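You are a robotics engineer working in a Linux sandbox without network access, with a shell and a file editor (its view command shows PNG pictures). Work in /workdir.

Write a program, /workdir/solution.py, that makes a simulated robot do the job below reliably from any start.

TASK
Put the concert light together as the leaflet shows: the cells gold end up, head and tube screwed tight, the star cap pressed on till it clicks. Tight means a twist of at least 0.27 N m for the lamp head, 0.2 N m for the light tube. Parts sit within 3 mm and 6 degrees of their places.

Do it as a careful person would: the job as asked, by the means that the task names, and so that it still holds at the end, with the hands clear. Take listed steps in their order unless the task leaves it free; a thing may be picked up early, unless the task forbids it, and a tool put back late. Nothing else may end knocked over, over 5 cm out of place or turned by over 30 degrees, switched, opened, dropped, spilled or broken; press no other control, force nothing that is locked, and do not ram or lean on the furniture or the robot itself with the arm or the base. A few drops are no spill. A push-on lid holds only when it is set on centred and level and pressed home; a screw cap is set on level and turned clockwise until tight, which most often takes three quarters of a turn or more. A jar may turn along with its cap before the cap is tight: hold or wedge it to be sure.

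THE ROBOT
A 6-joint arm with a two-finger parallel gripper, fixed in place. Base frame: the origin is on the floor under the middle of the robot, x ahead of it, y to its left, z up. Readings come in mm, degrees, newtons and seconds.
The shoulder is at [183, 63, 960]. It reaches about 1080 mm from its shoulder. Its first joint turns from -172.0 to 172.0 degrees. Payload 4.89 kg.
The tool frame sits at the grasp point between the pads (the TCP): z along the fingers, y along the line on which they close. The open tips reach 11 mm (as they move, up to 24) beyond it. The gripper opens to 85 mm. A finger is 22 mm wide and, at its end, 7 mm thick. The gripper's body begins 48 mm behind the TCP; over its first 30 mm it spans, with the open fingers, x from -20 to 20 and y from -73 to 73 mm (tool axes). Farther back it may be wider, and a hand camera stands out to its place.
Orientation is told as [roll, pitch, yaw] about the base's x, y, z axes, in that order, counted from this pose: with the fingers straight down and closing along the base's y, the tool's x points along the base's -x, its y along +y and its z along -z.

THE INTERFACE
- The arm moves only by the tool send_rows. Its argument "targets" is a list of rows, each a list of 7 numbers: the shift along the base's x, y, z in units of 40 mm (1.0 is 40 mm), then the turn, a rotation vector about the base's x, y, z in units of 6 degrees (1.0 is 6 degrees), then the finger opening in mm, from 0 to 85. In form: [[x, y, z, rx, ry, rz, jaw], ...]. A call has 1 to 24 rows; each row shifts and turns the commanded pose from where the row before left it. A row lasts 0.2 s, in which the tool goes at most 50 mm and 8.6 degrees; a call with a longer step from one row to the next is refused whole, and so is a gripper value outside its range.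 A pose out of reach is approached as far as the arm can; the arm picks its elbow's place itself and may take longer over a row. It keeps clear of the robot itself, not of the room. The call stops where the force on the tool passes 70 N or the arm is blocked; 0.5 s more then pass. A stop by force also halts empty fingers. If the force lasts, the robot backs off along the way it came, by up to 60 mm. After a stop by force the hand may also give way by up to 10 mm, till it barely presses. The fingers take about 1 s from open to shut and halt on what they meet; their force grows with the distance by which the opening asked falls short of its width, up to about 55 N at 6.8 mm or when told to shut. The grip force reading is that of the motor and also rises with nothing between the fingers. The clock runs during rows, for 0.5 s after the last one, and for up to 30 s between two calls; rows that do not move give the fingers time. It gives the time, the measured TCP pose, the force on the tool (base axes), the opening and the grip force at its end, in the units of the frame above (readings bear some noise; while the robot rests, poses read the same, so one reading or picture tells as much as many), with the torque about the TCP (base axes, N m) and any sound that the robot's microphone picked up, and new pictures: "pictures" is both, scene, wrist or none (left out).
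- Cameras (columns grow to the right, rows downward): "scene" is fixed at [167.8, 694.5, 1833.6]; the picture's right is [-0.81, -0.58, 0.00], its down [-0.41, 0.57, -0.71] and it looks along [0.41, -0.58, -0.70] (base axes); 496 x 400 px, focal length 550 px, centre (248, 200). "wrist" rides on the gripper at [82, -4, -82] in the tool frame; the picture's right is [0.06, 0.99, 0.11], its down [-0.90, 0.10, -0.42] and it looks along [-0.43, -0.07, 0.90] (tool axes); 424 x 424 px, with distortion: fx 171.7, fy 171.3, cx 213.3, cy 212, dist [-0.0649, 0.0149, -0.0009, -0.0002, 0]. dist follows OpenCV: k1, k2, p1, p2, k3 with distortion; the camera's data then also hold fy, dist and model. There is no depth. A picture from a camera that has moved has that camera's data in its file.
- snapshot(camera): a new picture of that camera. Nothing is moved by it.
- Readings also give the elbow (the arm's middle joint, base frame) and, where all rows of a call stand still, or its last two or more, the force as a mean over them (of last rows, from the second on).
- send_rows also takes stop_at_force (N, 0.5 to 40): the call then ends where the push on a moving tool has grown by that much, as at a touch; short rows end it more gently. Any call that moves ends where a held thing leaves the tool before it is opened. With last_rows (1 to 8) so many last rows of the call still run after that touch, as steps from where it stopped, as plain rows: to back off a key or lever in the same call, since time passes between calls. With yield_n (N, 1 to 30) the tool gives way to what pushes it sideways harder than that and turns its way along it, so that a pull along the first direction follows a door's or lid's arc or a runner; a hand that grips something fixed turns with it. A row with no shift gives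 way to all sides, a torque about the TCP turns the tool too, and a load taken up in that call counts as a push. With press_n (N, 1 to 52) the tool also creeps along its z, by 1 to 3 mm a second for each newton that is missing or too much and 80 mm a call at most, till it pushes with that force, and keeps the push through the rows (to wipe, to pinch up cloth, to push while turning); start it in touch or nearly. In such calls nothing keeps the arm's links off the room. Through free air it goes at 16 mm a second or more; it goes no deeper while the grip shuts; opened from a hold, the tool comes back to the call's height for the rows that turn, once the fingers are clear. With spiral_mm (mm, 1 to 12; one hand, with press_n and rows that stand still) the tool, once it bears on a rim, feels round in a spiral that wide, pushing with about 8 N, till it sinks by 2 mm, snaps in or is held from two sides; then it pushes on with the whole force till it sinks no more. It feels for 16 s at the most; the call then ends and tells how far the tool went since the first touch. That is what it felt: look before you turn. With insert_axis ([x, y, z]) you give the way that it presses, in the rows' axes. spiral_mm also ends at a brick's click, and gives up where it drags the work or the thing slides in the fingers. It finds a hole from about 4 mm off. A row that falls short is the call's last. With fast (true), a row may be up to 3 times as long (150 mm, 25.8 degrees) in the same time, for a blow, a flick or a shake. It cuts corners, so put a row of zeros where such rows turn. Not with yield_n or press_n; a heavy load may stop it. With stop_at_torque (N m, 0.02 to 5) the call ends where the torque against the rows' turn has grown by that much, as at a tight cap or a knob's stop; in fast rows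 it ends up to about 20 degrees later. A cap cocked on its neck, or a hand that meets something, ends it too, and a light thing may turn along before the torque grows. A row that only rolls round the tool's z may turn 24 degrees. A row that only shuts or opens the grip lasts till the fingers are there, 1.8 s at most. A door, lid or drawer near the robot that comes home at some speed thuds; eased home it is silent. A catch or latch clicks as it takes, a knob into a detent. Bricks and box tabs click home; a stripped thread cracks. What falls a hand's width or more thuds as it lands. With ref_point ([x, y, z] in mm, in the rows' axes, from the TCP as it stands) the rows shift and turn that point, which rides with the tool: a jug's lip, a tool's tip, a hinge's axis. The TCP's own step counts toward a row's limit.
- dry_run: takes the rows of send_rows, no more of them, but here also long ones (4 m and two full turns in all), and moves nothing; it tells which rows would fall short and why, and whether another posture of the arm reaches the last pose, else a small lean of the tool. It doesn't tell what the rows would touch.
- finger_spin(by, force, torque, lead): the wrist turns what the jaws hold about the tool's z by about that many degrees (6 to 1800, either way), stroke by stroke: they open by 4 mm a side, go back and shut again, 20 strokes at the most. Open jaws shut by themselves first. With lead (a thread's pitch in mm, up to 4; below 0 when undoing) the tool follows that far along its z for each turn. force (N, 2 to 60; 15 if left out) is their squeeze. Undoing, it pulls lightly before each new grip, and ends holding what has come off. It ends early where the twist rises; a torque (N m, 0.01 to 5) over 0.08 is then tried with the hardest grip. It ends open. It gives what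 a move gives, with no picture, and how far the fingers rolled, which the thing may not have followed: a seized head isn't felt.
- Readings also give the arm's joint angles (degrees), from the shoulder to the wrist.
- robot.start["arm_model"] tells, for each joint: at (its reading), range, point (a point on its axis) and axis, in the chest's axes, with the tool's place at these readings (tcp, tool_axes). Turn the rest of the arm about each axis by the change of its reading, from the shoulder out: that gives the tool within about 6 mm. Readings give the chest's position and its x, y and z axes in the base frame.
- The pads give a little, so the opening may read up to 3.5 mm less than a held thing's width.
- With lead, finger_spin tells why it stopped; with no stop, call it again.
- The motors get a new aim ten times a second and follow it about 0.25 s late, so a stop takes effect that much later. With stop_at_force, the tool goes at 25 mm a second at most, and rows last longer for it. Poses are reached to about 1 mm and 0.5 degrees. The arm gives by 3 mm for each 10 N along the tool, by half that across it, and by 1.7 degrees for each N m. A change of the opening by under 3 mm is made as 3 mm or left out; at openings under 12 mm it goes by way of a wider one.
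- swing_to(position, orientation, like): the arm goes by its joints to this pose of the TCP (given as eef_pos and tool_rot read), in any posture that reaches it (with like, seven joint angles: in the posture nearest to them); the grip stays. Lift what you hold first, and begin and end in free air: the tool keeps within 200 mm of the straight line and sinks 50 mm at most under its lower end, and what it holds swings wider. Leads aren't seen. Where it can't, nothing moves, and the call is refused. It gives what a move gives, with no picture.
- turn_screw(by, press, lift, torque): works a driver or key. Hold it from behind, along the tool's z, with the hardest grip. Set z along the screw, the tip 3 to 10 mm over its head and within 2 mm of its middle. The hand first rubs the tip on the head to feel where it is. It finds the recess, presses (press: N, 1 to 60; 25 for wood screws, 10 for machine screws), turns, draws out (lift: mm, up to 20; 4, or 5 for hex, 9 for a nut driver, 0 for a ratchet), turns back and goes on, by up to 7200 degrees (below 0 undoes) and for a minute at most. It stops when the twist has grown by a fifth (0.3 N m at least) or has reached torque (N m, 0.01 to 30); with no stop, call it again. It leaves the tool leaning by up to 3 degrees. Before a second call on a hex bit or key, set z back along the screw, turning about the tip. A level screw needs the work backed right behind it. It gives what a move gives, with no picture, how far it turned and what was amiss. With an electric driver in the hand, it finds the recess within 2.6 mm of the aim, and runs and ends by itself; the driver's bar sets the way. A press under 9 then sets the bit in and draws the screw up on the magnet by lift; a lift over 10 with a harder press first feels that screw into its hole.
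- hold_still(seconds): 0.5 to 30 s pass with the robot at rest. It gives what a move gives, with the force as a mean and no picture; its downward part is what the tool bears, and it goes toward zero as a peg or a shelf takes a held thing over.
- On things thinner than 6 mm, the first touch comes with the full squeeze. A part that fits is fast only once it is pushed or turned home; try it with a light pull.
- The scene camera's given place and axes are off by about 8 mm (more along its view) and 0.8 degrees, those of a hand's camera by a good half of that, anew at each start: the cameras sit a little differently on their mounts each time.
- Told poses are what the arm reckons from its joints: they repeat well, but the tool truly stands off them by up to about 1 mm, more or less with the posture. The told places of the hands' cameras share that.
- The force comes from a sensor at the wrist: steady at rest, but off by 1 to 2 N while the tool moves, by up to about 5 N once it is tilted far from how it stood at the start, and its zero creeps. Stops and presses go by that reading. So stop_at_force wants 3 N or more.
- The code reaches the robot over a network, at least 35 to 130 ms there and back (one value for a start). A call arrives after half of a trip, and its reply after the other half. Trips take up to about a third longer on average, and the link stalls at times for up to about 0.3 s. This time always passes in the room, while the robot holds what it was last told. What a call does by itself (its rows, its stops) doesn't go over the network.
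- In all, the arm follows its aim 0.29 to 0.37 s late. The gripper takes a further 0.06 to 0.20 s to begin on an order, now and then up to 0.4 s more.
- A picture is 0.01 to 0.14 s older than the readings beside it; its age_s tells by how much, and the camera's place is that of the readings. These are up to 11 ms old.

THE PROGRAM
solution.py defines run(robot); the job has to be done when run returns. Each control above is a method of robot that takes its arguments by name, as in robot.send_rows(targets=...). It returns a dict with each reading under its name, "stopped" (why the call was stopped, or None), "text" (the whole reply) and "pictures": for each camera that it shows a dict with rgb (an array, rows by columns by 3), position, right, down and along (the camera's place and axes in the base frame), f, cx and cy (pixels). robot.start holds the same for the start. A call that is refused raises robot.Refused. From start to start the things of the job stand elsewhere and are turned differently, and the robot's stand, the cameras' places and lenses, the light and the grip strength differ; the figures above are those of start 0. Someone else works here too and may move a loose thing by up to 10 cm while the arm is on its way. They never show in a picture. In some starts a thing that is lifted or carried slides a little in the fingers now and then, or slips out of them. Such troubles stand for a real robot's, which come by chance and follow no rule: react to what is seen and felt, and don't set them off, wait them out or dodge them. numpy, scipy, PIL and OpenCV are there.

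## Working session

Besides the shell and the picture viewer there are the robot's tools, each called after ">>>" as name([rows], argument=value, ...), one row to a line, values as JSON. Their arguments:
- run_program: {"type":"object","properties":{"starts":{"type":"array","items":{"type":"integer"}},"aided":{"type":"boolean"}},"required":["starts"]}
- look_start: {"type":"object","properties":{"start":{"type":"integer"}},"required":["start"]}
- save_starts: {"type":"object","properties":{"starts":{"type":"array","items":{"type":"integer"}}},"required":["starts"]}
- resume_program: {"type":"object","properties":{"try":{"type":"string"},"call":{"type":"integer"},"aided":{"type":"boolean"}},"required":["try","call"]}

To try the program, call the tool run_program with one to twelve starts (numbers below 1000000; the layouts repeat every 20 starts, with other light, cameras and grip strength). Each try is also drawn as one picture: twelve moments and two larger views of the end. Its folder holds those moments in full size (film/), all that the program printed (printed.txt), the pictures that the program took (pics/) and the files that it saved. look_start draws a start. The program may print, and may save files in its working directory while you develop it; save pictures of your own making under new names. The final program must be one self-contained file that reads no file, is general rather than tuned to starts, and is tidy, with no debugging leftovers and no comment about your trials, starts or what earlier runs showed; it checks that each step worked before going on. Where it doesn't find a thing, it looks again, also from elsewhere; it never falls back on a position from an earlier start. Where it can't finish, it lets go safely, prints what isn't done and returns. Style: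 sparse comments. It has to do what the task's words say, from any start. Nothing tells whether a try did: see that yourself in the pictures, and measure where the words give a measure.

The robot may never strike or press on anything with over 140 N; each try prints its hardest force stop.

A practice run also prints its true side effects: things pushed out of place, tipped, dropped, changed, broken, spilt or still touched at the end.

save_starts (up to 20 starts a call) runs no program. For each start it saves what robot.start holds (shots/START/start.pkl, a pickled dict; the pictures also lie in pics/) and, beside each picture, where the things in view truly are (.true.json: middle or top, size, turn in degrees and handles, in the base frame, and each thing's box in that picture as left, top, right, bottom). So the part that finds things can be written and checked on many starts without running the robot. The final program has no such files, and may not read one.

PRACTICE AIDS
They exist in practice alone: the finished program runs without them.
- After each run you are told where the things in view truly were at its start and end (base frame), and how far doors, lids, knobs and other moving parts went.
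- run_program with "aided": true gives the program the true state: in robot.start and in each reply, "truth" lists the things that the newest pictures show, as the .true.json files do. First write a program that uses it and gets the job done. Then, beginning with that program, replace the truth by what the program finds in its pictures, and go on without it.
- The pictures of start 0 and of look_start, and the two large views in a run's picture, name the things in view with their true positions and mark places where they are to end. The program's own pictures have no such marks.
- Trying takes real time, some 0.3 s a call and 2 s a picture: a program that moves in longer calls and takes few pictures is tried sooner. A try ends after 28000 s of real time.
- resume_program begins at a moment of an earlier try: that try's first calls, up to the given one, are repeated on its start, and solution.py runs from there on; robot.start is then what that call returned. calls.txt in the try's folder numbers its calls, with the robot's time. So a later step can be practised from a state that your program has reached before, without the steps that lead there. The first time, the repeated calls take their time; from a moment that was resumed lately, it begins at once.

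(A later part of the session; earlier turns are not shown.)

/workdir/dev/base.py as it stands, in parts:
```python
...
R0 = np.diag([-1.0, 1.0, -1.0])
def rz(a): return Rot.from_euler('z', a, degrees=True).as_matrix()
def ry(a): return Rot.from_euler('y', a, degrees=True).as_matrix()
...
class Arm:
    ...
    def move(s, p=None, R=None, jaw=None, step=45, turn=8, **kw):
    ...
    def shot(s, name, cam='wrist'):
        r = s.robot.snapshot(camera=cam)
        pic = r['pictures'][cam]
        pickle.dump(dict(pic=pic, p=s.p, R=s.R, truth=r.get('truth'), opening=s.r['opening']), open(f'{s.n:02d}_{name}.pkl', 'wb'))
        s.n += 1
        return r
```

>>> run_program(starts=[12], aided=true)

```text
start 12: the program ran to its end; ended at 39 s after 38 calls; force stops 0; side effects: none; picture: runs/002_start12/film.png
truly, at the start (base frame, mm): slim cell middle [456.0, -14.0, 773.0], turned 72.0 degrees; slim cell middle [460.0, -54.0, 773.0], turned 126.0 degrees; slim cell middle [464.0, -94.0, 773.0], turned 56.0 degrees; glitter rod middle [469.0, -135.0, 798.0], turned -21.0 degrees; lamp head middle [561.0, -347.0, 769.0], turned -147.0 degrees; light tube middle [604.0, -430.0, 763.0], turned -157.0 degrees; star cap middle [488.0, -517.0, 756.0], turned 3.0 degrees; cell holder middle [462.0, -74.0, 758.0], turned -84.0 degrees; leaflet middle [757.0, -179.0, 871.0], turned -89.0 degrees
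truly, at the end (base frame, mm): slim cell middle [456.0, -14.0, 773.0], turned 72.0 degrees; slim cell middle [460.0, -54.0, 773.0], turned 126.0 degrees; slim cell middle [464.0, -94.0, 773.0], turned 56.0 degrees; glitter rod middle [469.0, -135.0, 798.0], turned -21.0 degrees; lamp head middle [561.0, -347.0, 769.0], turned -147.0 degrees; light tube middle [604.0, -430.0, 763.0], turned -157.0 degrees; star cap middle [488.0, -517.0, 756.0], turned 3.0 degrees; cell holder middle [462.0, -74.0, 758.0], turned -84.0 degrees; light grip middle [591.0, -209.0, 796.0], turned -90.0 degrees; leaflet middle [757.0, -179.0, 871.0], turned -89.0 degrees
 'tilt': 0, 'foot_top_z': [747.0, 791.0]}, {'name': 'light tube', 'centre': [604.0, -430.0, 763.0], 'size': [35.0, 33.0, 108.0], 'yaw': -157.0, 'tilt': 90, 'foot_top_z': [746.0, 780.0]}, {'name': 'star cap', 'centre': [488.0, -517.0, 756.0], 'size': [34.0, 34.0, 18.0], 'yaw': 3.0, 'tilt': 0, 'foot_top_z': [747.0, 765.0]}, {'name': 'cell holder', 'centre': [462.0, -74.0, 758.0], 'size': [170.0, 55.0, 22.0], 'yaw': -84.0, 'tilt': 0, 'foot_top_z': [747.0, 769.0]}, {'name': 'leaflet', 'centre': [757.0, -179.0, 871.0], 'size': [395.0, 181.0, 249.0], 'yaw': -89.0, 'tilt': 0, 'foot_top_z': [747.0, 996.0]}]
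leaf [ 629.28015028 -188.77512984 1013.05801385]
taken
leaf [732.44011744 -46.27120215 969.930896  ]
taken
leaf [ 732.44011744 -136.27120215  969.930896  ]
taken
leaf [ 732.44011744 -236.27120215  969.930896  ]
taken
leaf [ 732.44011744 -326.27120215  969.930896  ]
taken
leaf [ 686.04717241 -325.85897536  894.85711743]
taken
leaf [ 686.04717241 -235.85897536  894.85711743]
taken
leaf [ 686.04717241 -135.85897536  894.85711743]
taken
leaf [686.04717241 -45.85897536 894.85711743]
taken
[{'name': 'slim cell', 'centre': [456.0, -14.0, 773.0], 'size': [10.0, 10.0, 44.0], 'yaw': 72.0, 'tilt': 0, 'foot_top_z': [751.0, 795.0]}, {'name': 'slim cell', 'centre': [460.0, -54.0, 773.0], 'size': [10.0, 10.0, 44.0], 'yaw': 126.0, 'tilt': 0, 'foot_top_z': [751.0, 795.0]}, {'name': 'slim cell', 'centre': [464.0, -94.0, 773.0], 'size': [10.0, 10.0, 44.0], 'yaw': 56.0, 'tilt': 0, 'foot_top_z': [751.0, 795.0]}, {'name': 'glitter rod', 'centre': [469.0, -135.0, 798.0], 'size': [16.0, 16.0, 95.0], 'yaw': -21.0, 'tilt': 0, 'foot_top_z': [751.0, 846.0]}, {'name': 'lamp head', 'centre': [561.0, -347.0, 769.0], 'size': [38.0, 38.0, 44.0], 'yaw': -147.0, 'tilt': 0, 'foot_top_z': [747.0, 791.0]}, {'name': 'light tube', 'centre': [604.0, -430.0, 763.0], 'size': [35.0, 33.0, 108.0], 'yaw': -157.0, 'tilt': 90, 'foot_top_z': [746.0, 780.0]}, {'name': 'star cap', 'centre': [488.0, -517.0, 756.0], 'size': [34.0, 34.0, 18.0], 'yaw': 3.0, 'tilt': 0, 'foot_top_z': [747.0, 765.0]}, {'name': 'light grip', 'centre': [591.0, -209.0, 796.0], 'size': [34.0, 34.0, 90.0], 'yaw': -90.0, 'tilt': 0, 'foot_top_z': [751.0, 841.0]}, {'name': 'leaflet', 'centre': [757.0, -179.0, 871.0], 'size': [395.0, 181.0, 249.0], 'yaw': -89.0, 'tilt': 0, 'foot_top_z': [747.0, 996.0]}, {'name': 'cell holder', 'centre': [462.0, -74.0, 758.0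], 'size': [170.0, 55.0, 22.0], 'yaw': -84.0, 'tilt': 0, 'foot_top_z': [747.0, 769.0]}]
```

```bash
cd /workdir && ls -R runs/002_start12 | head -100; cat runs/002_start12/calls.txt | head -20; cat > dev/mont.py <<'EOF'
import sys,pickle,numpy as np
from PIL import Image, ImageDraw
def load(f):
    if f.endswith('.pkl'): return Image.fromarray(pickle.load(open(f,'rb'))['pic']['rgb'])
    return Image.open(f).convert('RGB')
out,cols,sc=sys.argv[1],int(sys.argv[2]),float(sys.argv[3])
fs=sys.argv[4:]
ims=[load(f) for f in fs]
ims=[m.resize((int(m.width*sc),int(m.height*sc)),Image.LANCZOS) for m in ims]
w=max(m.width for m in ims);h=max(m.height for m in ims)
W=Image.new('RGB',(w*cols,h*((len(ims)+cols-1)//cols)))
for i,m in enumerate(ims):
    ImageDraw.Draw(m).text((3,3),'/'.join(fs[i].split('/')[-3:])[-48:],fill=(255,255,0))
    W.paste(m,(w*(i%cols),h*(i//cols)))
W.save(out)
EOF
python3 dev/mont.py pics/a.png 1 2.5 runs/002_start12/00_leaf.pkl;  python3 dev/mont.py pics/b.png 4 1.1 runs/002_start12/0[1-8]_leaf.pkl
```

```text
runs/002_start12:
00_leaf.pkl
01_leaf.pkl
02_leaf.pkl
03_leaf.pkl
04_leaf.pkl
05_leaf.pkl
06_leaf.pkl
07_leaf.pkl
08_leaf.pkl
09_over.pkl
10_grip.pkl
11_head.pkl
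12_tube.pkl
13_cap.pkl
14_rack.pkl
15_cell.pkl
calls.txt
film
film.png
pics
printed.txt
solution.py

runs/002_start12/film:
00_0s.png
01_7s.png
02_7s.png
03_12s.png
04_17s.png
05_17s.png
06_23s.png
07_23s.png
08_29s.png
09_35s.png
10_35s.png
11_39s.png

runs/002_start12/pics:
000_scene.json
000_scene.png
000_wrist.json
000_wrist.png
003_wrist.json
003_wrist.png
006_wrist.json
006_wrist.png
008_wrist.json
008_wrist.png
010_wrist.json
010_wrist.png
013_wrist.json
013_wrist.png
015_wrist.json
015_wrist.png
017_wrist.json
017_wrist.png
020_wrist.json
020_wrist.png
022_wrist.json
022_wrist.png
024_wrist.json
024_wrist.png
027_wrist.json
027_wrist.png
030_wrist.json
030_wrist.png
032_wrist.json
032_wrist.png
036_wrist.json
036_wrist.png
041_wrist.json
041_wrist.png
044_wrist.json
044_wrist.png
1 2.1 s send_rows
2 3.9 s send_rows
3 4.0 s snapshot
4 6.8 s send_rows
5 6.9 s snapshot
6 9.0 s send_rows
7 9.1 s snapshot
8 10.5 s send_rows
9 10.6 s snapshot
10 12.0 s send_rows
11 12.1 s snapshot
12 13.3 s send_rows
13 13.4 s snapshot
14 14.8 s send_rows
15 14.9 s snapshot
16 17.2 s send_rows
17 17.3 s snapshot
18 18.7 s send_rows
19 18.8 s snapshot
20 20.6 s send_rows
```

View /workdir/pics/a.png

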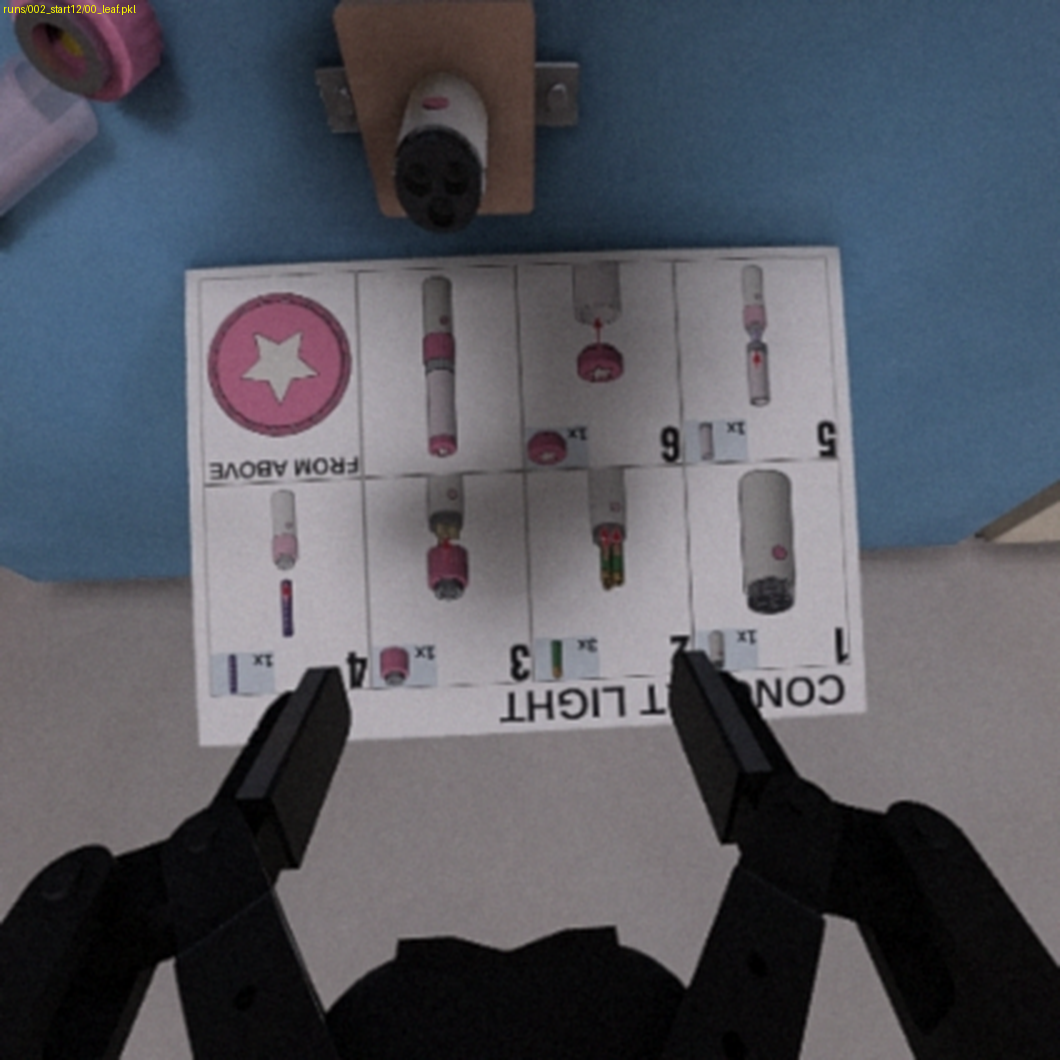

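View /workdir/pics/b.png

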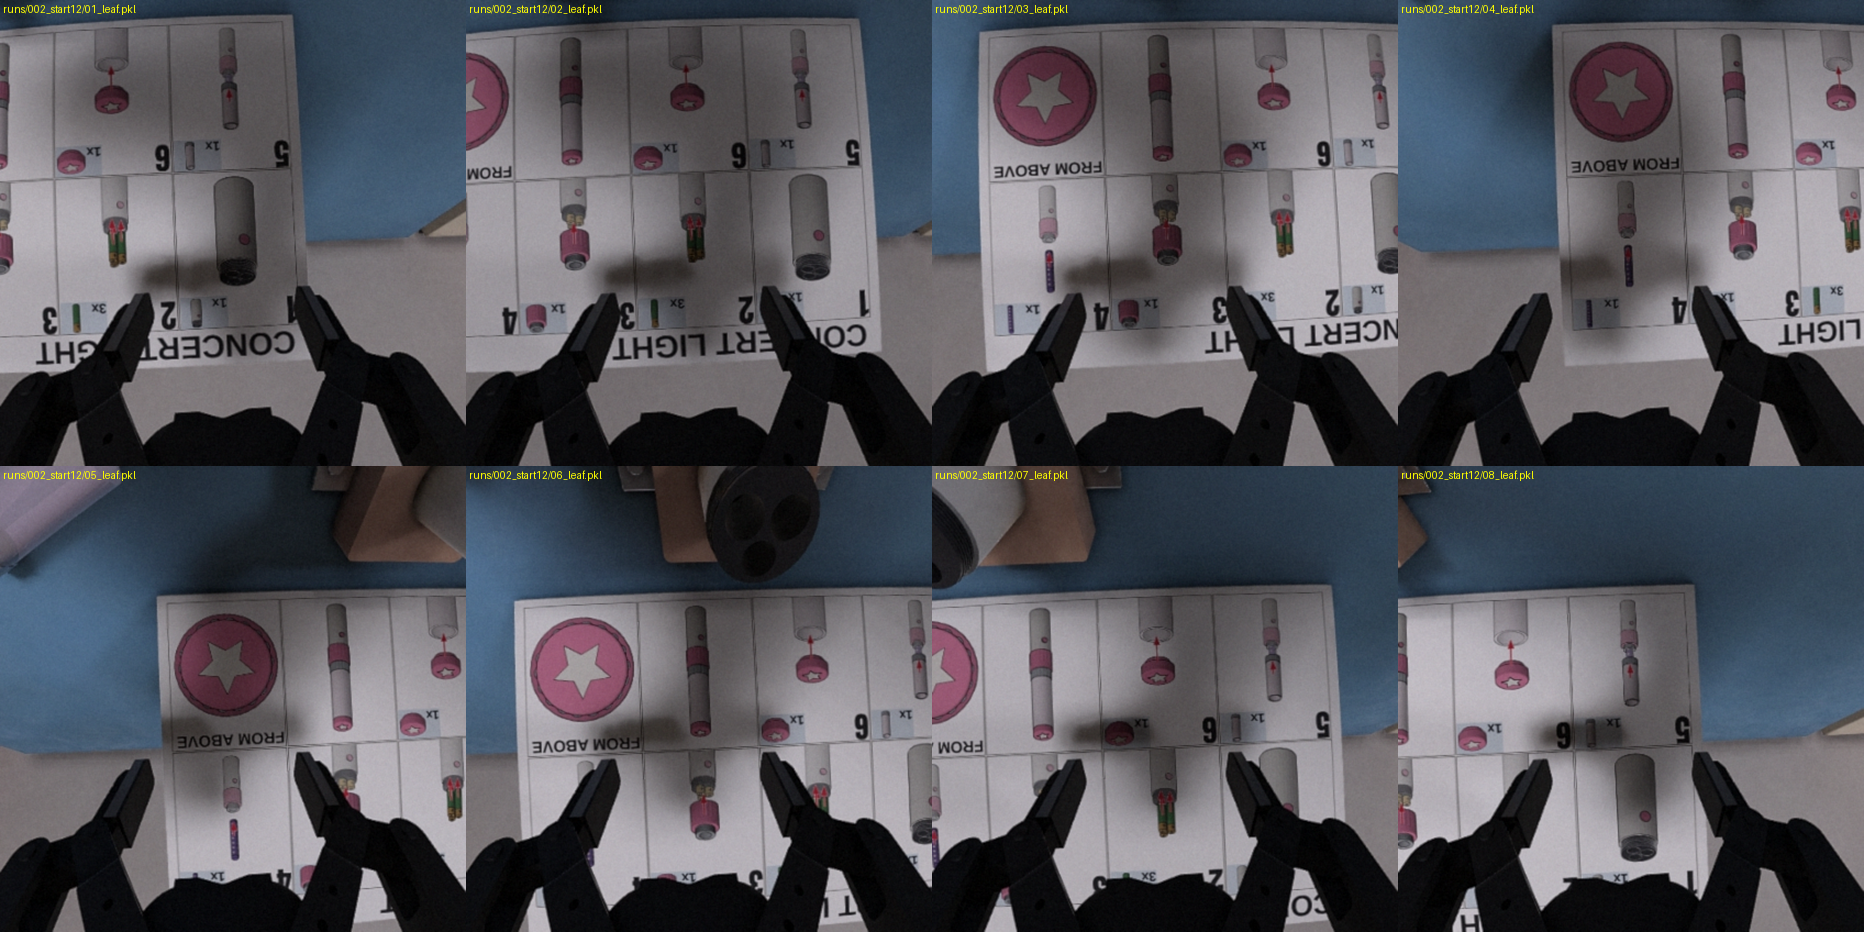

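```bash
cd /workdir && python3 dev/mont.py pics/a.png 2 2 runs/002_start12/{09,10,11,12}_*.pkl;  python3 dev/mont.py pics/b.png 2 2 runs/002_start12/{13,14,15,06}_*.pkl
```

```text
(no output)
```

View /workdir/pics/a.png

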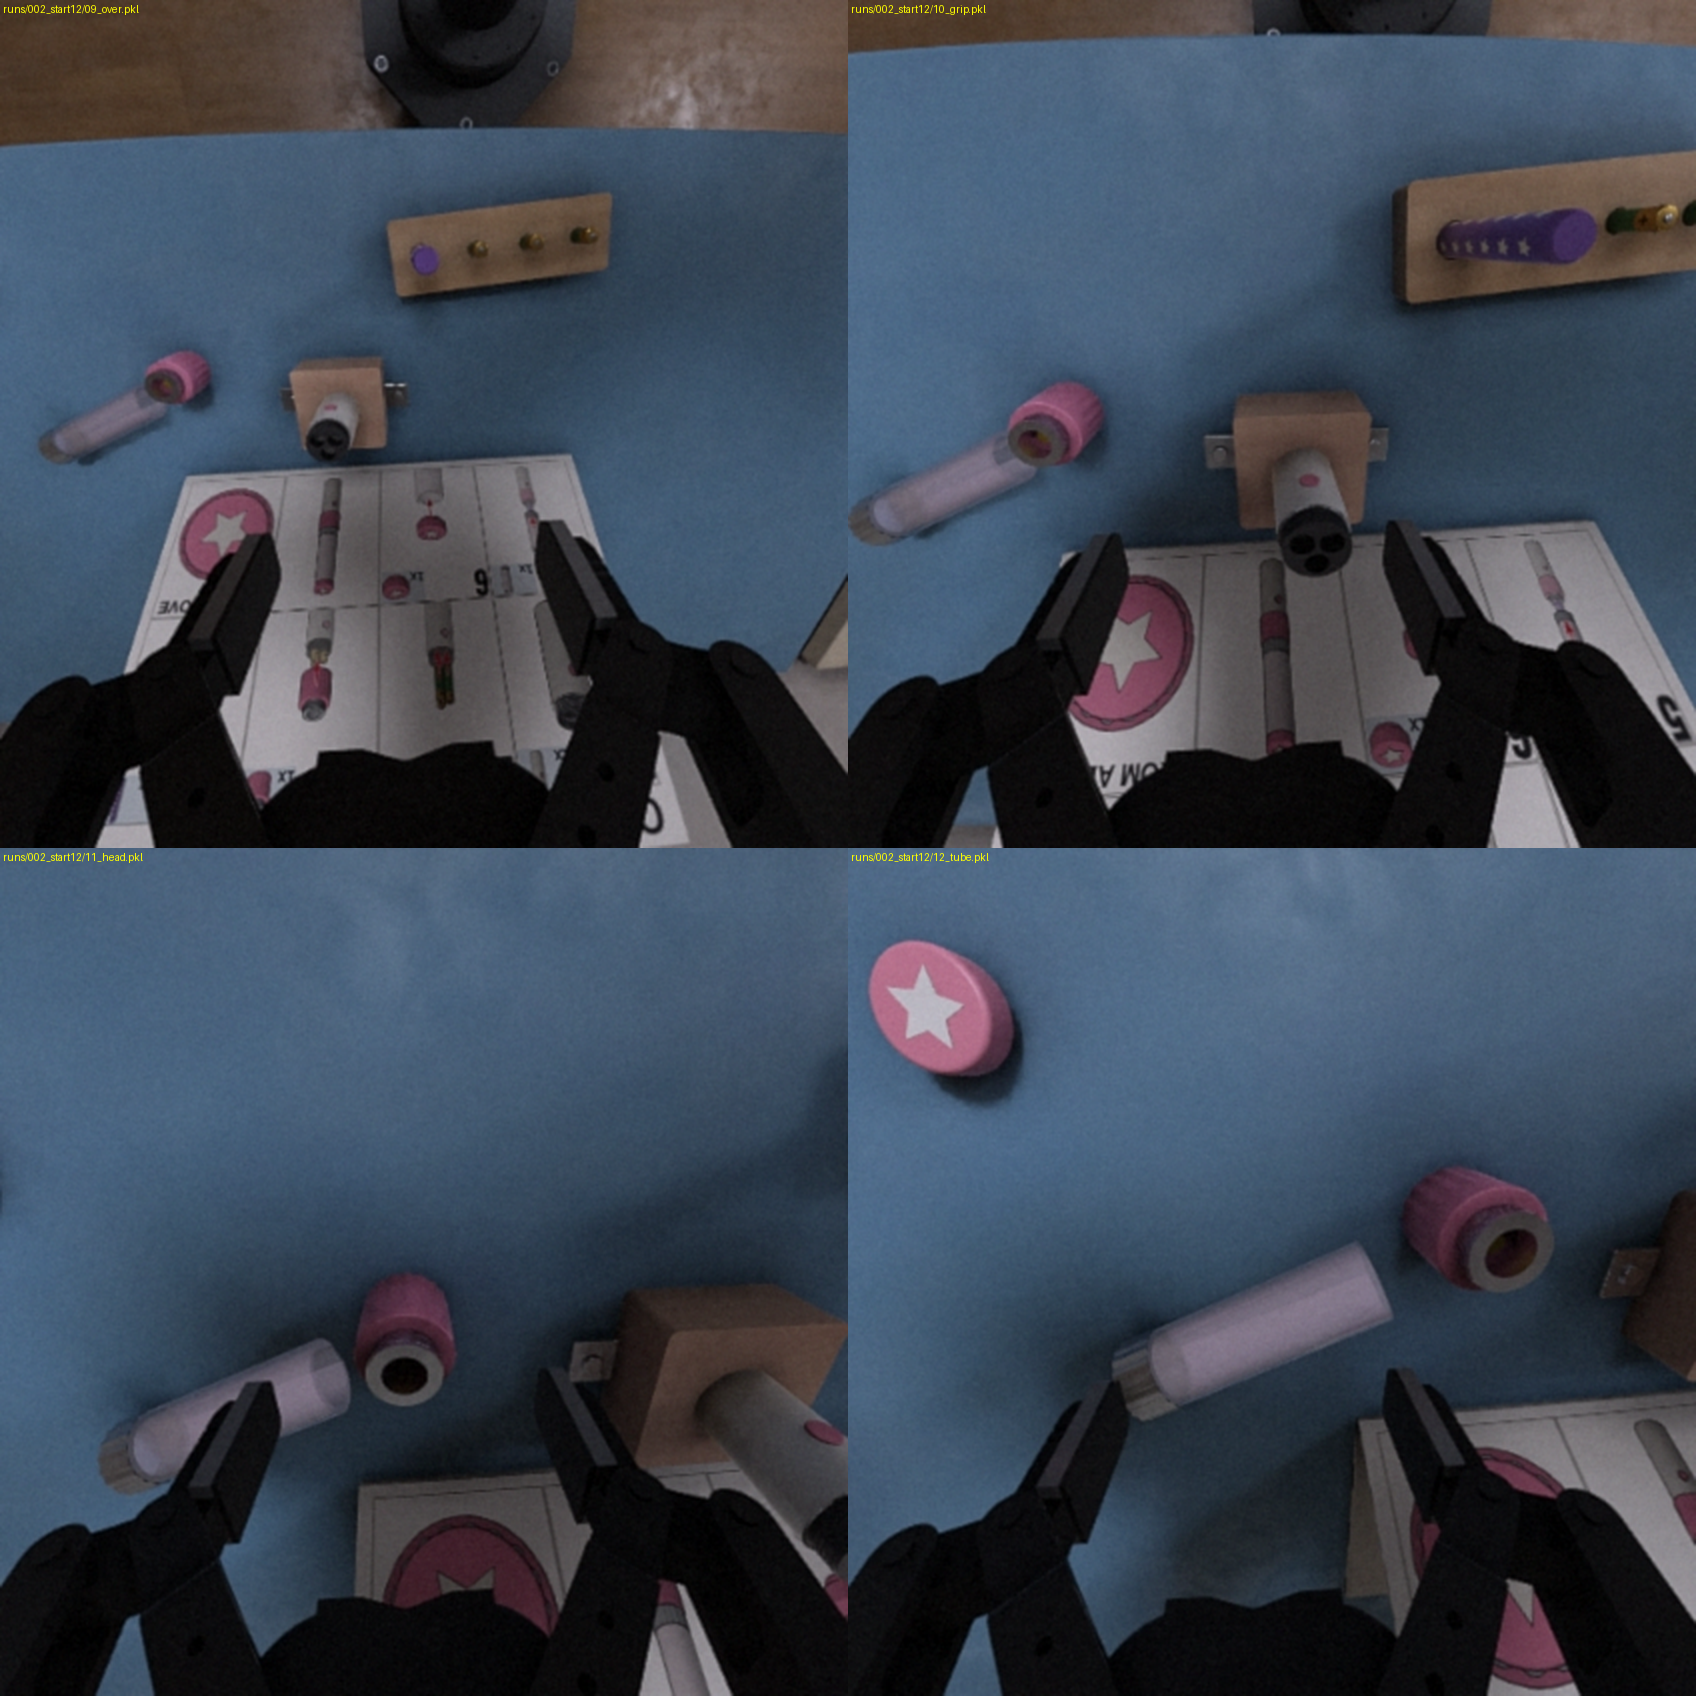

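View /workdir/pics/b.png

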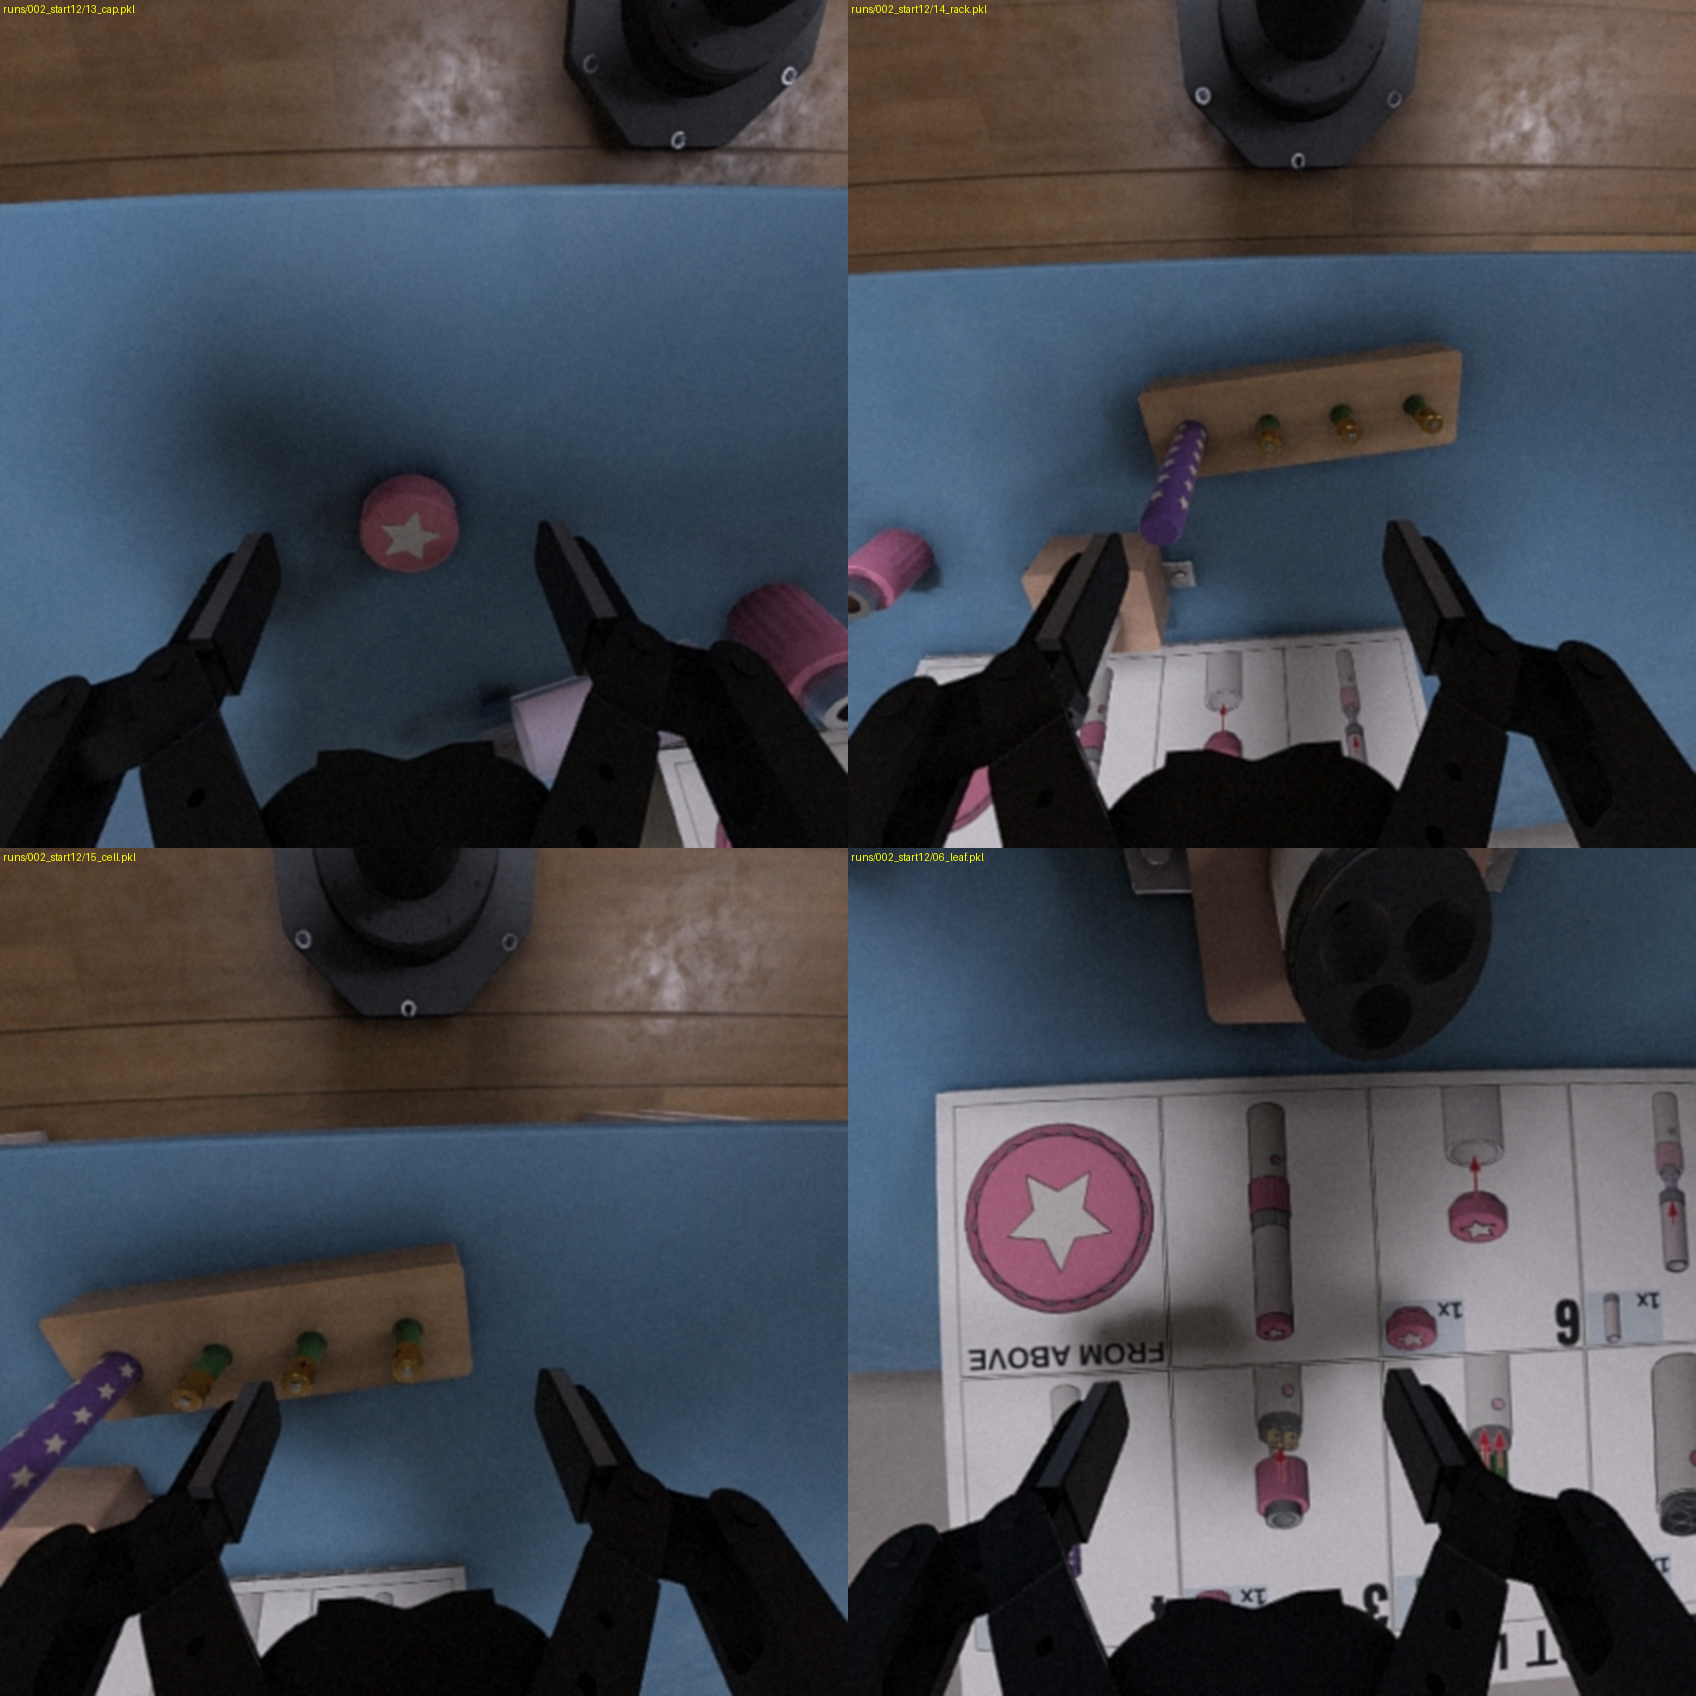

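View /workdir/runs/002_start12/film.png

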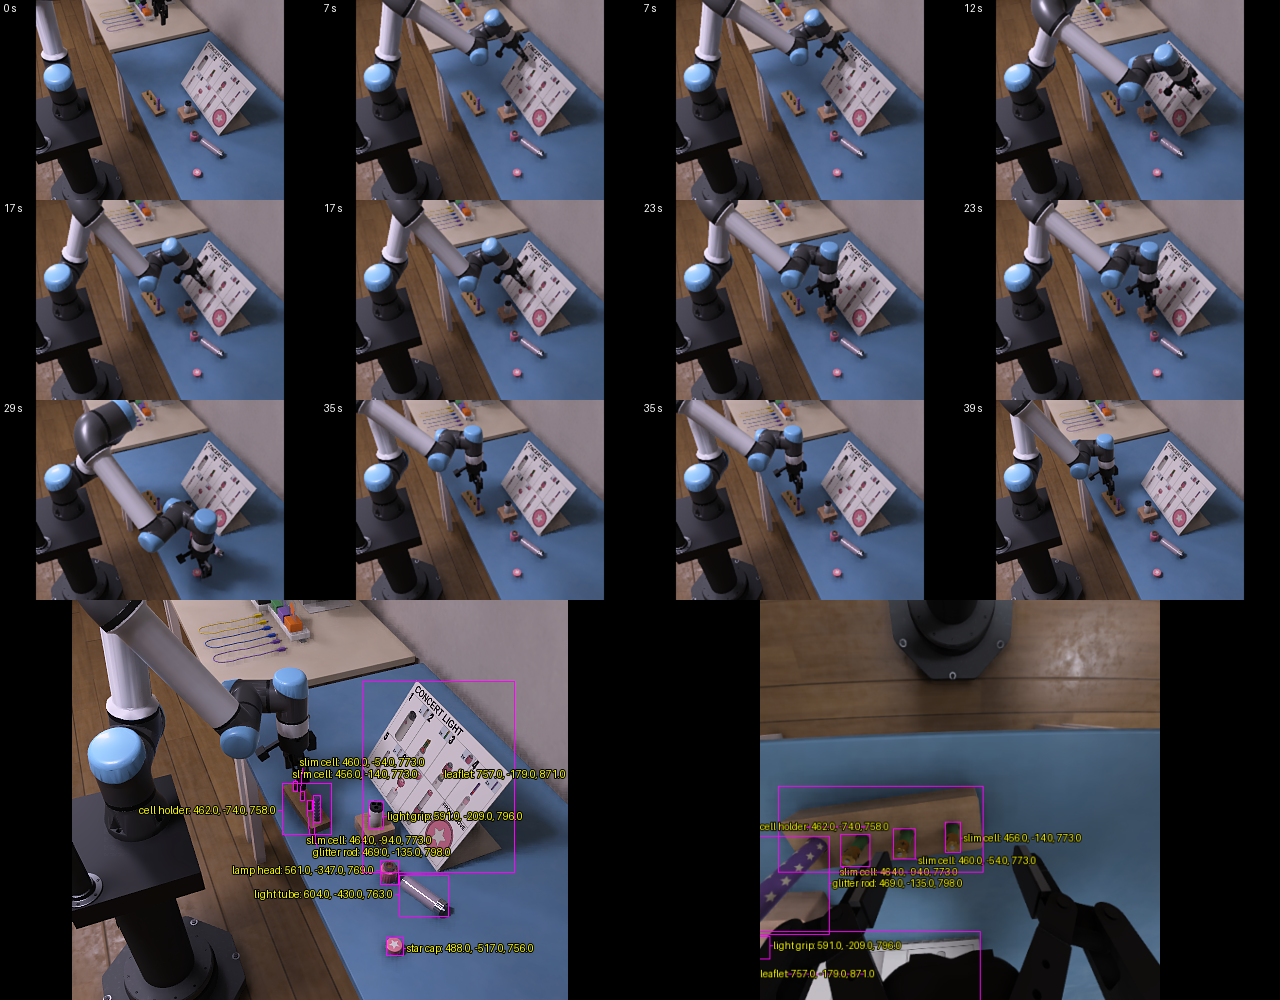

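>>> save_starts(starts=[20,21,22,23,24,25,26,27,28,29,30,31,32,33,34,35,36,37,38,52])

```text
shots/20: start.pkl, pics/000_scene.true.json, pics/000_wrist.true.json
shots/21: start.pkl, pics/000_scene.true.json, pics/000_wrist.true.json
shots/22: start.pkl, pics/000_scene.true.json, pics/000_wrist.true.json
shots/23: start.pkl, pics/000_scene.true.json, pics/000_wrist.true.json
shots/24: start.pkl, pics/000_scene.true.json, pics/000_wrist.true.json
shots/25: start.pkl, pics/000_scene.true.json, pics/000_wrist.true.json
shots/26: start.pkl, pics/000_scene.true.json, pics/000_wrist.true.json
shots/27: start.pkl, pics/000_scene.true.json, pics/000_wrist.true.json
shots/28: start.pkl, pics/000_scene.true.json, pics/000_wrist.true.json
shots/29: start.pkl, pics/000_scene.true.json, pics/000_wrist.true.json
shots/30: start.pkl, pics/000_scene.true.json, pics/000_wrist.true.json
shots/31: start.pkl, pics/000_scene.true.json, pics/000_wrist.true.json
shots/32: start.pkl, pics/000_scene.true.json, pics/000_wrist.true.json
shots/33: start.pkl, pics/000_scene.true.json, pics/000_wrist.true.json
shots/34: start.pkl, pics/000_scene.true.json, pics/000_wrist.true.json
shots/35: start.pkl, pics/000_scene.true.json, pics/000_wrist.true.json
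shots/36: start.pkl, pics/000_scene.true.json, pics/000_wrist.true.json
shots/37: start.pkl, pics/000_scene.true.json, pics/000_wrist.true.json
shots/38: start.pkl, pics/000_scene.true.json, pics/000_wrist.true.json
shots/52: start.pkl, pics/000_scene.true.json, pics/000_wrist.true.json
```

```bash
cd /workdir && python3 -c "
import json,pickle,numpy as np,glob
from scipy.spatial.transform import Rotation as Rot
for s in (12,32,52,0,20,7,27):
    d=pickle.load(open(f'shots/{s}/start.pkl','rb'))
    print(s,d['eef_pos'])
    t=json.load(open(f'shots/{s}/pics/000_scene.true.json'))
    print('   ',[(x['name'][-4:],[int(v) for v in x['centre']],int(x['size'][2]),int(x['yaw'])) for x in t['things']])
tl={}
for f in glob.glob('shots/*/pics/000_scene.true.json'):
    for x in json.load(open(f))['things']: tl.setdefault(x['name'],[]).append((x['tilt'],x['size'][2],x['foot_top_z'][0],*x['centre'][:2]))
for k,v in tl.items():
    v=np.array(v); print(k,len(v),set(v[:,0]),v.min(0),v.max(0))
C=[]
for f in glob.glob('shots/*/start.pkl'):
    d=pickle.load(open(f,'rb')); p=d['pictures']['wrist']
    R=Rot.from_euler('xyz',d['tool_rot'],degrees=True).as_matrix()@np.diag([-1,1,-1])
    C.append([*(R.T@(p['position']-d['eef_pos'])),*(R.T@p['along']),*(R.T@p['right']),p['f'],p['cx'],p['cy'],*p['dist'][:2],*p['rgb'].shape[:2]])
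np.set_printoptions(precision=2,suppress=True,linewidth=200)
C=np.array(C);print(C.min(0));print(C.max(0))
"; pip list 2>/dev/null | head -40
```

```text
12 [576.1, 114.9, 1113.6]
    [('cell', [456, -14, 773], 44, 72), ('cell', [460, -54, 773], 44, 126), ('cell', [464, -94, 773], 44, 56), (' rod', [469, -135, 798], 95, -21), ('head', [561, -347, 769], 44, -147), ('tube', [604, -430, 763], 108, -157), (' cap', [488, -517, 756], 18, 3), ('lder', [462, -74, 758], 22, -84), ('flet', [757, -179, 871], 249, -89)]
32 [362.1, -407.5, 1098.2]
    [('cell', [456, -14, 773], 44, 72), ('cell', [460, -54, 773], 44, 126), ('cell', [464, -93, 773], 44, 56), (' rod', [469, -135, 798], 95, -21), ('head', [561, -347, 769], 44, -147), ('tube', [604, -430, 763], 108, -157), (' cap', [488, -516, 756], 18, 3), ('grip', [591, -209, 796], 90, -90)]
52 [197.5, -447.5, 1027.5]
    [('cell', [456, -14, 773], 44, 72), ('cell', [460, -54, 773], 44, 126), ('cell', [464, -93, 773], 44, 56), (' rod', [469, -135, 798], 95, -21), ('head', [561, -347, 769], 44, -147), ('tube', [604, -430, 763], 108, -157), (' cap', [488, -516, 756], 18, 3)]
0 [399.1, -367.3, 1074.4]
    [('cell', [778, 282, 763], 45, 41), ('cell', [772, 243, 763], 45, 15), ('cell', [766, 203, 763], 45, 86), (' rod', [760, 161, 788], 95, -38), ('head', [698, -162, 758], 44, -120), ('tube', [848, -53, 753], 108, 163), (' cap', [976, -250, 745], 18, 147)]
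20 [555.4, 74.9, 1013.5]
    [('cell', [778, 282, 763], 45, 41), ('cell', [772, 243, 763], 45, 15), ('cell', [766, 203, 763], 45, 86), (' rod', [760, 161, 788], 95, -38), ('head', [698, -162, 758], 44, -120), ('tube', [848, -53, 753], 108, 163), (' cap', [976, -250, 745], 18, 147), ('grip', [707, -39, 786], 90, -78), ('lder', [769, 223, 747], 22, -99)]
7 [262.8, -498.0, 1045.7]
    [('cell', [384, -135, 772], 44, -57), ('cell', [386, -175, 772], 44, -143), ('cell', [388, -214, 772], 44, -84), (' rod', [390, -256, 797], 94, 81), ('head', [409, -594, 768], 43, 16), ('tube', [539, -328, 763], 107, 179), (' cap', [288, -584, 755], 18, -83), ('grip', [450, -352, 795], 89, -104), ('lder', [387, -195, 757], 22, -87)]
27 [570.5, -233.4, 1024.7]
    [('cell', [384, -136, 772], 44, -57), ('cell', [386, -175, 772], 44, -143), ('cell', [388, -214, 772], 44, -84), (' rod', [390, -256, 797], 94, 81), ('head', [409, -594, 768], 43, 16), ('tube', [539, -328, 763], 107, 179), (' cap', [288, -584, 755], 18, -83), ('grip', [450, -352, 795], 89, -104), ('flet', [670, -450, 888], 282, -105), ('lder', [387, -195, 757], 22, -87)]
slim cell 120 {np.float64(0.0)} [   0.   41.  735.  384. -214.] [  0.  48. 753. 778. 282.]
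glitter rod 40 {np.float64(0.0)} [   0.   89.  735.  390. -256.] [  0. 102. 753. 760. 161.]
lamp head 40 {np.float64(0.0)} [   0.   41.  731.  359. -657.] [  0.  47. 749. 842.  46.]
light tube 40 {np.float64(90.0)} [  90.  101.  730.  372. -547.] [ 90. 116. 748. 848. -53.]
star cap 40 {np.float64(0.0)} [   0.   17.  731.  288. -586.] [   0.   19.  749.  976. -101.]
light grip 19 {np.float64(0.0)} [   0.   84.  736.  450. -352.] [  0.  93. 753. 707.  11.]
leaflet 6 {np.float64(0.0)} [   0.  249.  737.  670. -450.] [  0. 287. 749. 815.  77.]
cell holder 14 {np.float64(0.0)} [   0.   21.  732.  387. -195.] [  0.  23. 747. 769. 223.]
[ 73.5   -6.62 -82.    -0.51  -0.07   0.86  -0.12   0.99  -0.1  161.2  200.4  199.3   -0.08  -0.01 424.   424.  ]
[ 84.4    5.7  -74.4   -0.36   0.07   0.93   0.12   1.     0.11 229.9  224.7  224.    -0.01   0.04 424.   424.  ]
```

```bash
cd /workdir && cat dev/base.py > solution.py; cat >> solution.py <<'EOF'

def run(robot):
    a = Arm(robot)
    T = {}
    def note(r):
        for t in r.get('truth') or []: T[t['name']] = t
    note(robot.start)
    pic = robot.start['pictures']['wrist']
    cp = a.R.T @ (pic['position'] - a.p); ca = a.R.T @ pic['along']
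    a.move([a.p[0], a.p[1], 1120])
    a.move([520, -150, 1150], ry(-12) @ R0)
    note(a.shot('far'))
    rod = np.array(T['glitter rod']['centre'])
    a.move([rod[0] + 60, rod[1] - 160, 1080], R0)
    note(a.shot('mid'))
    g = np.array(T['light grip']['centre']); g[2] = T['light grip']['foot_top_z'][1]
    for dy in (250, -250, 0):
        a.move([g[0] + 10, g[1] + dy, g[2] + 230], R0)
        note(a.shot('over'))
    a.move(g + [0, 0, 90], R0)
    note(a.shot('grip'))
    for yaw, off, h in ((0, 0, 30), (0, 60, 30), (-75, 60, 30), (-75, 0, 30), (75, 0, 30), (75, 60, 30)):
        R = rz(yaw) @ R0
        a.move(g + [0, 0, h] + rz(yaw) @ [off, 0, 0], R)
        note(a.shot('grip'))
    a.move(g + [0, 0, 150], R0)
    for name in ('slim cell', 'glitter rod', 'lamp head', 'light tube', 'star cap'):
        t = T[name]
        c = np.array(t['centre']); c[2] = t['foot_top_z'][1]
        a.move([c[0], c[1], g[2] + 150], R0)
        a.move([c[0], c[1], g[2] + 35], R0)
        note(a.shot(name.split()[1]))
        a.move([c[0] + 20, c[1] + 40, g[2] + 35], rz(60) @ R0)
        note(a.shot(name.split()[1]))
        a.move([c[0], c[1], g[2] + 150], R0)
    pickle.dump(T, open('truth.pk', 'wb'))
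EOF
```

```text
(no output)
```

>>> run_program(starts=[12,3], aided=true)

```text
start 12: the program ran to its end; ended at 74 s after 56 calls; force stops 0; side effects: none; picture: runs/004_start12/film.png
truly, at the start (base frame, mm): slim cell middle [456.0, -14.0, 773.0], turned 72.0 degrees; slim cell middle [460.0, -54.0, 773.0], turned 126.0 degrees; slim cell middle [464.0, -94.0, 773.0], turned 56.0 degrees; glitter rod middle [469.0, -135.0, 798.0], turned -21.0 degrees; lamp head middle [561.0, -347.0, 769.0], turned -147.0 degrees; light tube middle [604.0, -430.0, 763.0], turned -157.0 degrees; star cap middle [488.0, -517.0, 756.0], turned 3.0 degrees; cell holder middle [462.0, -74.0, 758.0], turned -84.0 degrees; leaflet middle [757.0, -179.0, 871.0], turned -89.0 degrees
truly, at the end (base frame, mm): glitter rod middle [469.0, -135.0, 798.0], turned -21.0 degrees; lamp head middle [561.0, -347.0, 769.0], turned -147.0 degrees; light tube middle [604.0, -430.0, 763.0], turned -157.0 degrees; star cap middle [488.0, -517.0, 756.0], turned 3.0 degrees; light grip middle [591.0, -209.0, 796.0], turned -90.0 degrees

start 3: the program ran to its end; ended at 72 s after 56 calls; force stops 0; side effects: none; picture: runs/004_start3/film.png
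truly, at the start (base frame, mm): slim cell middle [753.0, -74.0, 759.0], turned -80.0 degrees; slim cell middle [733.0, -112.0, 759.0], turned -154.0 degrees; slim cell middle [713.0, -150.0, 759.0], turned -42.0 degrees; glitter rod middle [692.0, -190.0, 786.0], turned 101.0 degrees; lamp head middle [626.0, -430.0, 755.0], turned 163.0 degrees; light tube middle [781.0, -363.0, 749.0], turned 81.0 degrees; star cap middle [602.0, -538.0, 741.0], turned -85.0 degrees
truly, at the end (base frame, mm): slim cell middle [753.0, -74.0, 759.0], turned -80.0 degrees; slim cell middle [733.0, -112.0, 759.0], turned -154.0 degrees; slim cell middle [713.0, -150.0, 759.0], turned -42.0 degrees; glitter rod middle [692.0, -190.0, 786.0], turned 101.0 degrees; lamp head middle [626.0, -430.0, 755.0], turned 163.0 degrees; light tube middle [781.0, -363.0, 749.0], turned 81.0 degrees; star cap middle [602.0, -538.0, 741.0], turned -85.0 degrees; light grip middle [660.0, -290.0, 784.0], turned -111.0 degrees; leaflet middle [977.0, -380.0, 860.0], turned -95.0 degrees
```

```bash
cd /workdir && python3 dev/mont.py pics/a.png 4 1 runs/004_start3/{00,01,02,03,05,06,07,08,11,12,16,18}_*.pkl
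```

```text
(no output)
```

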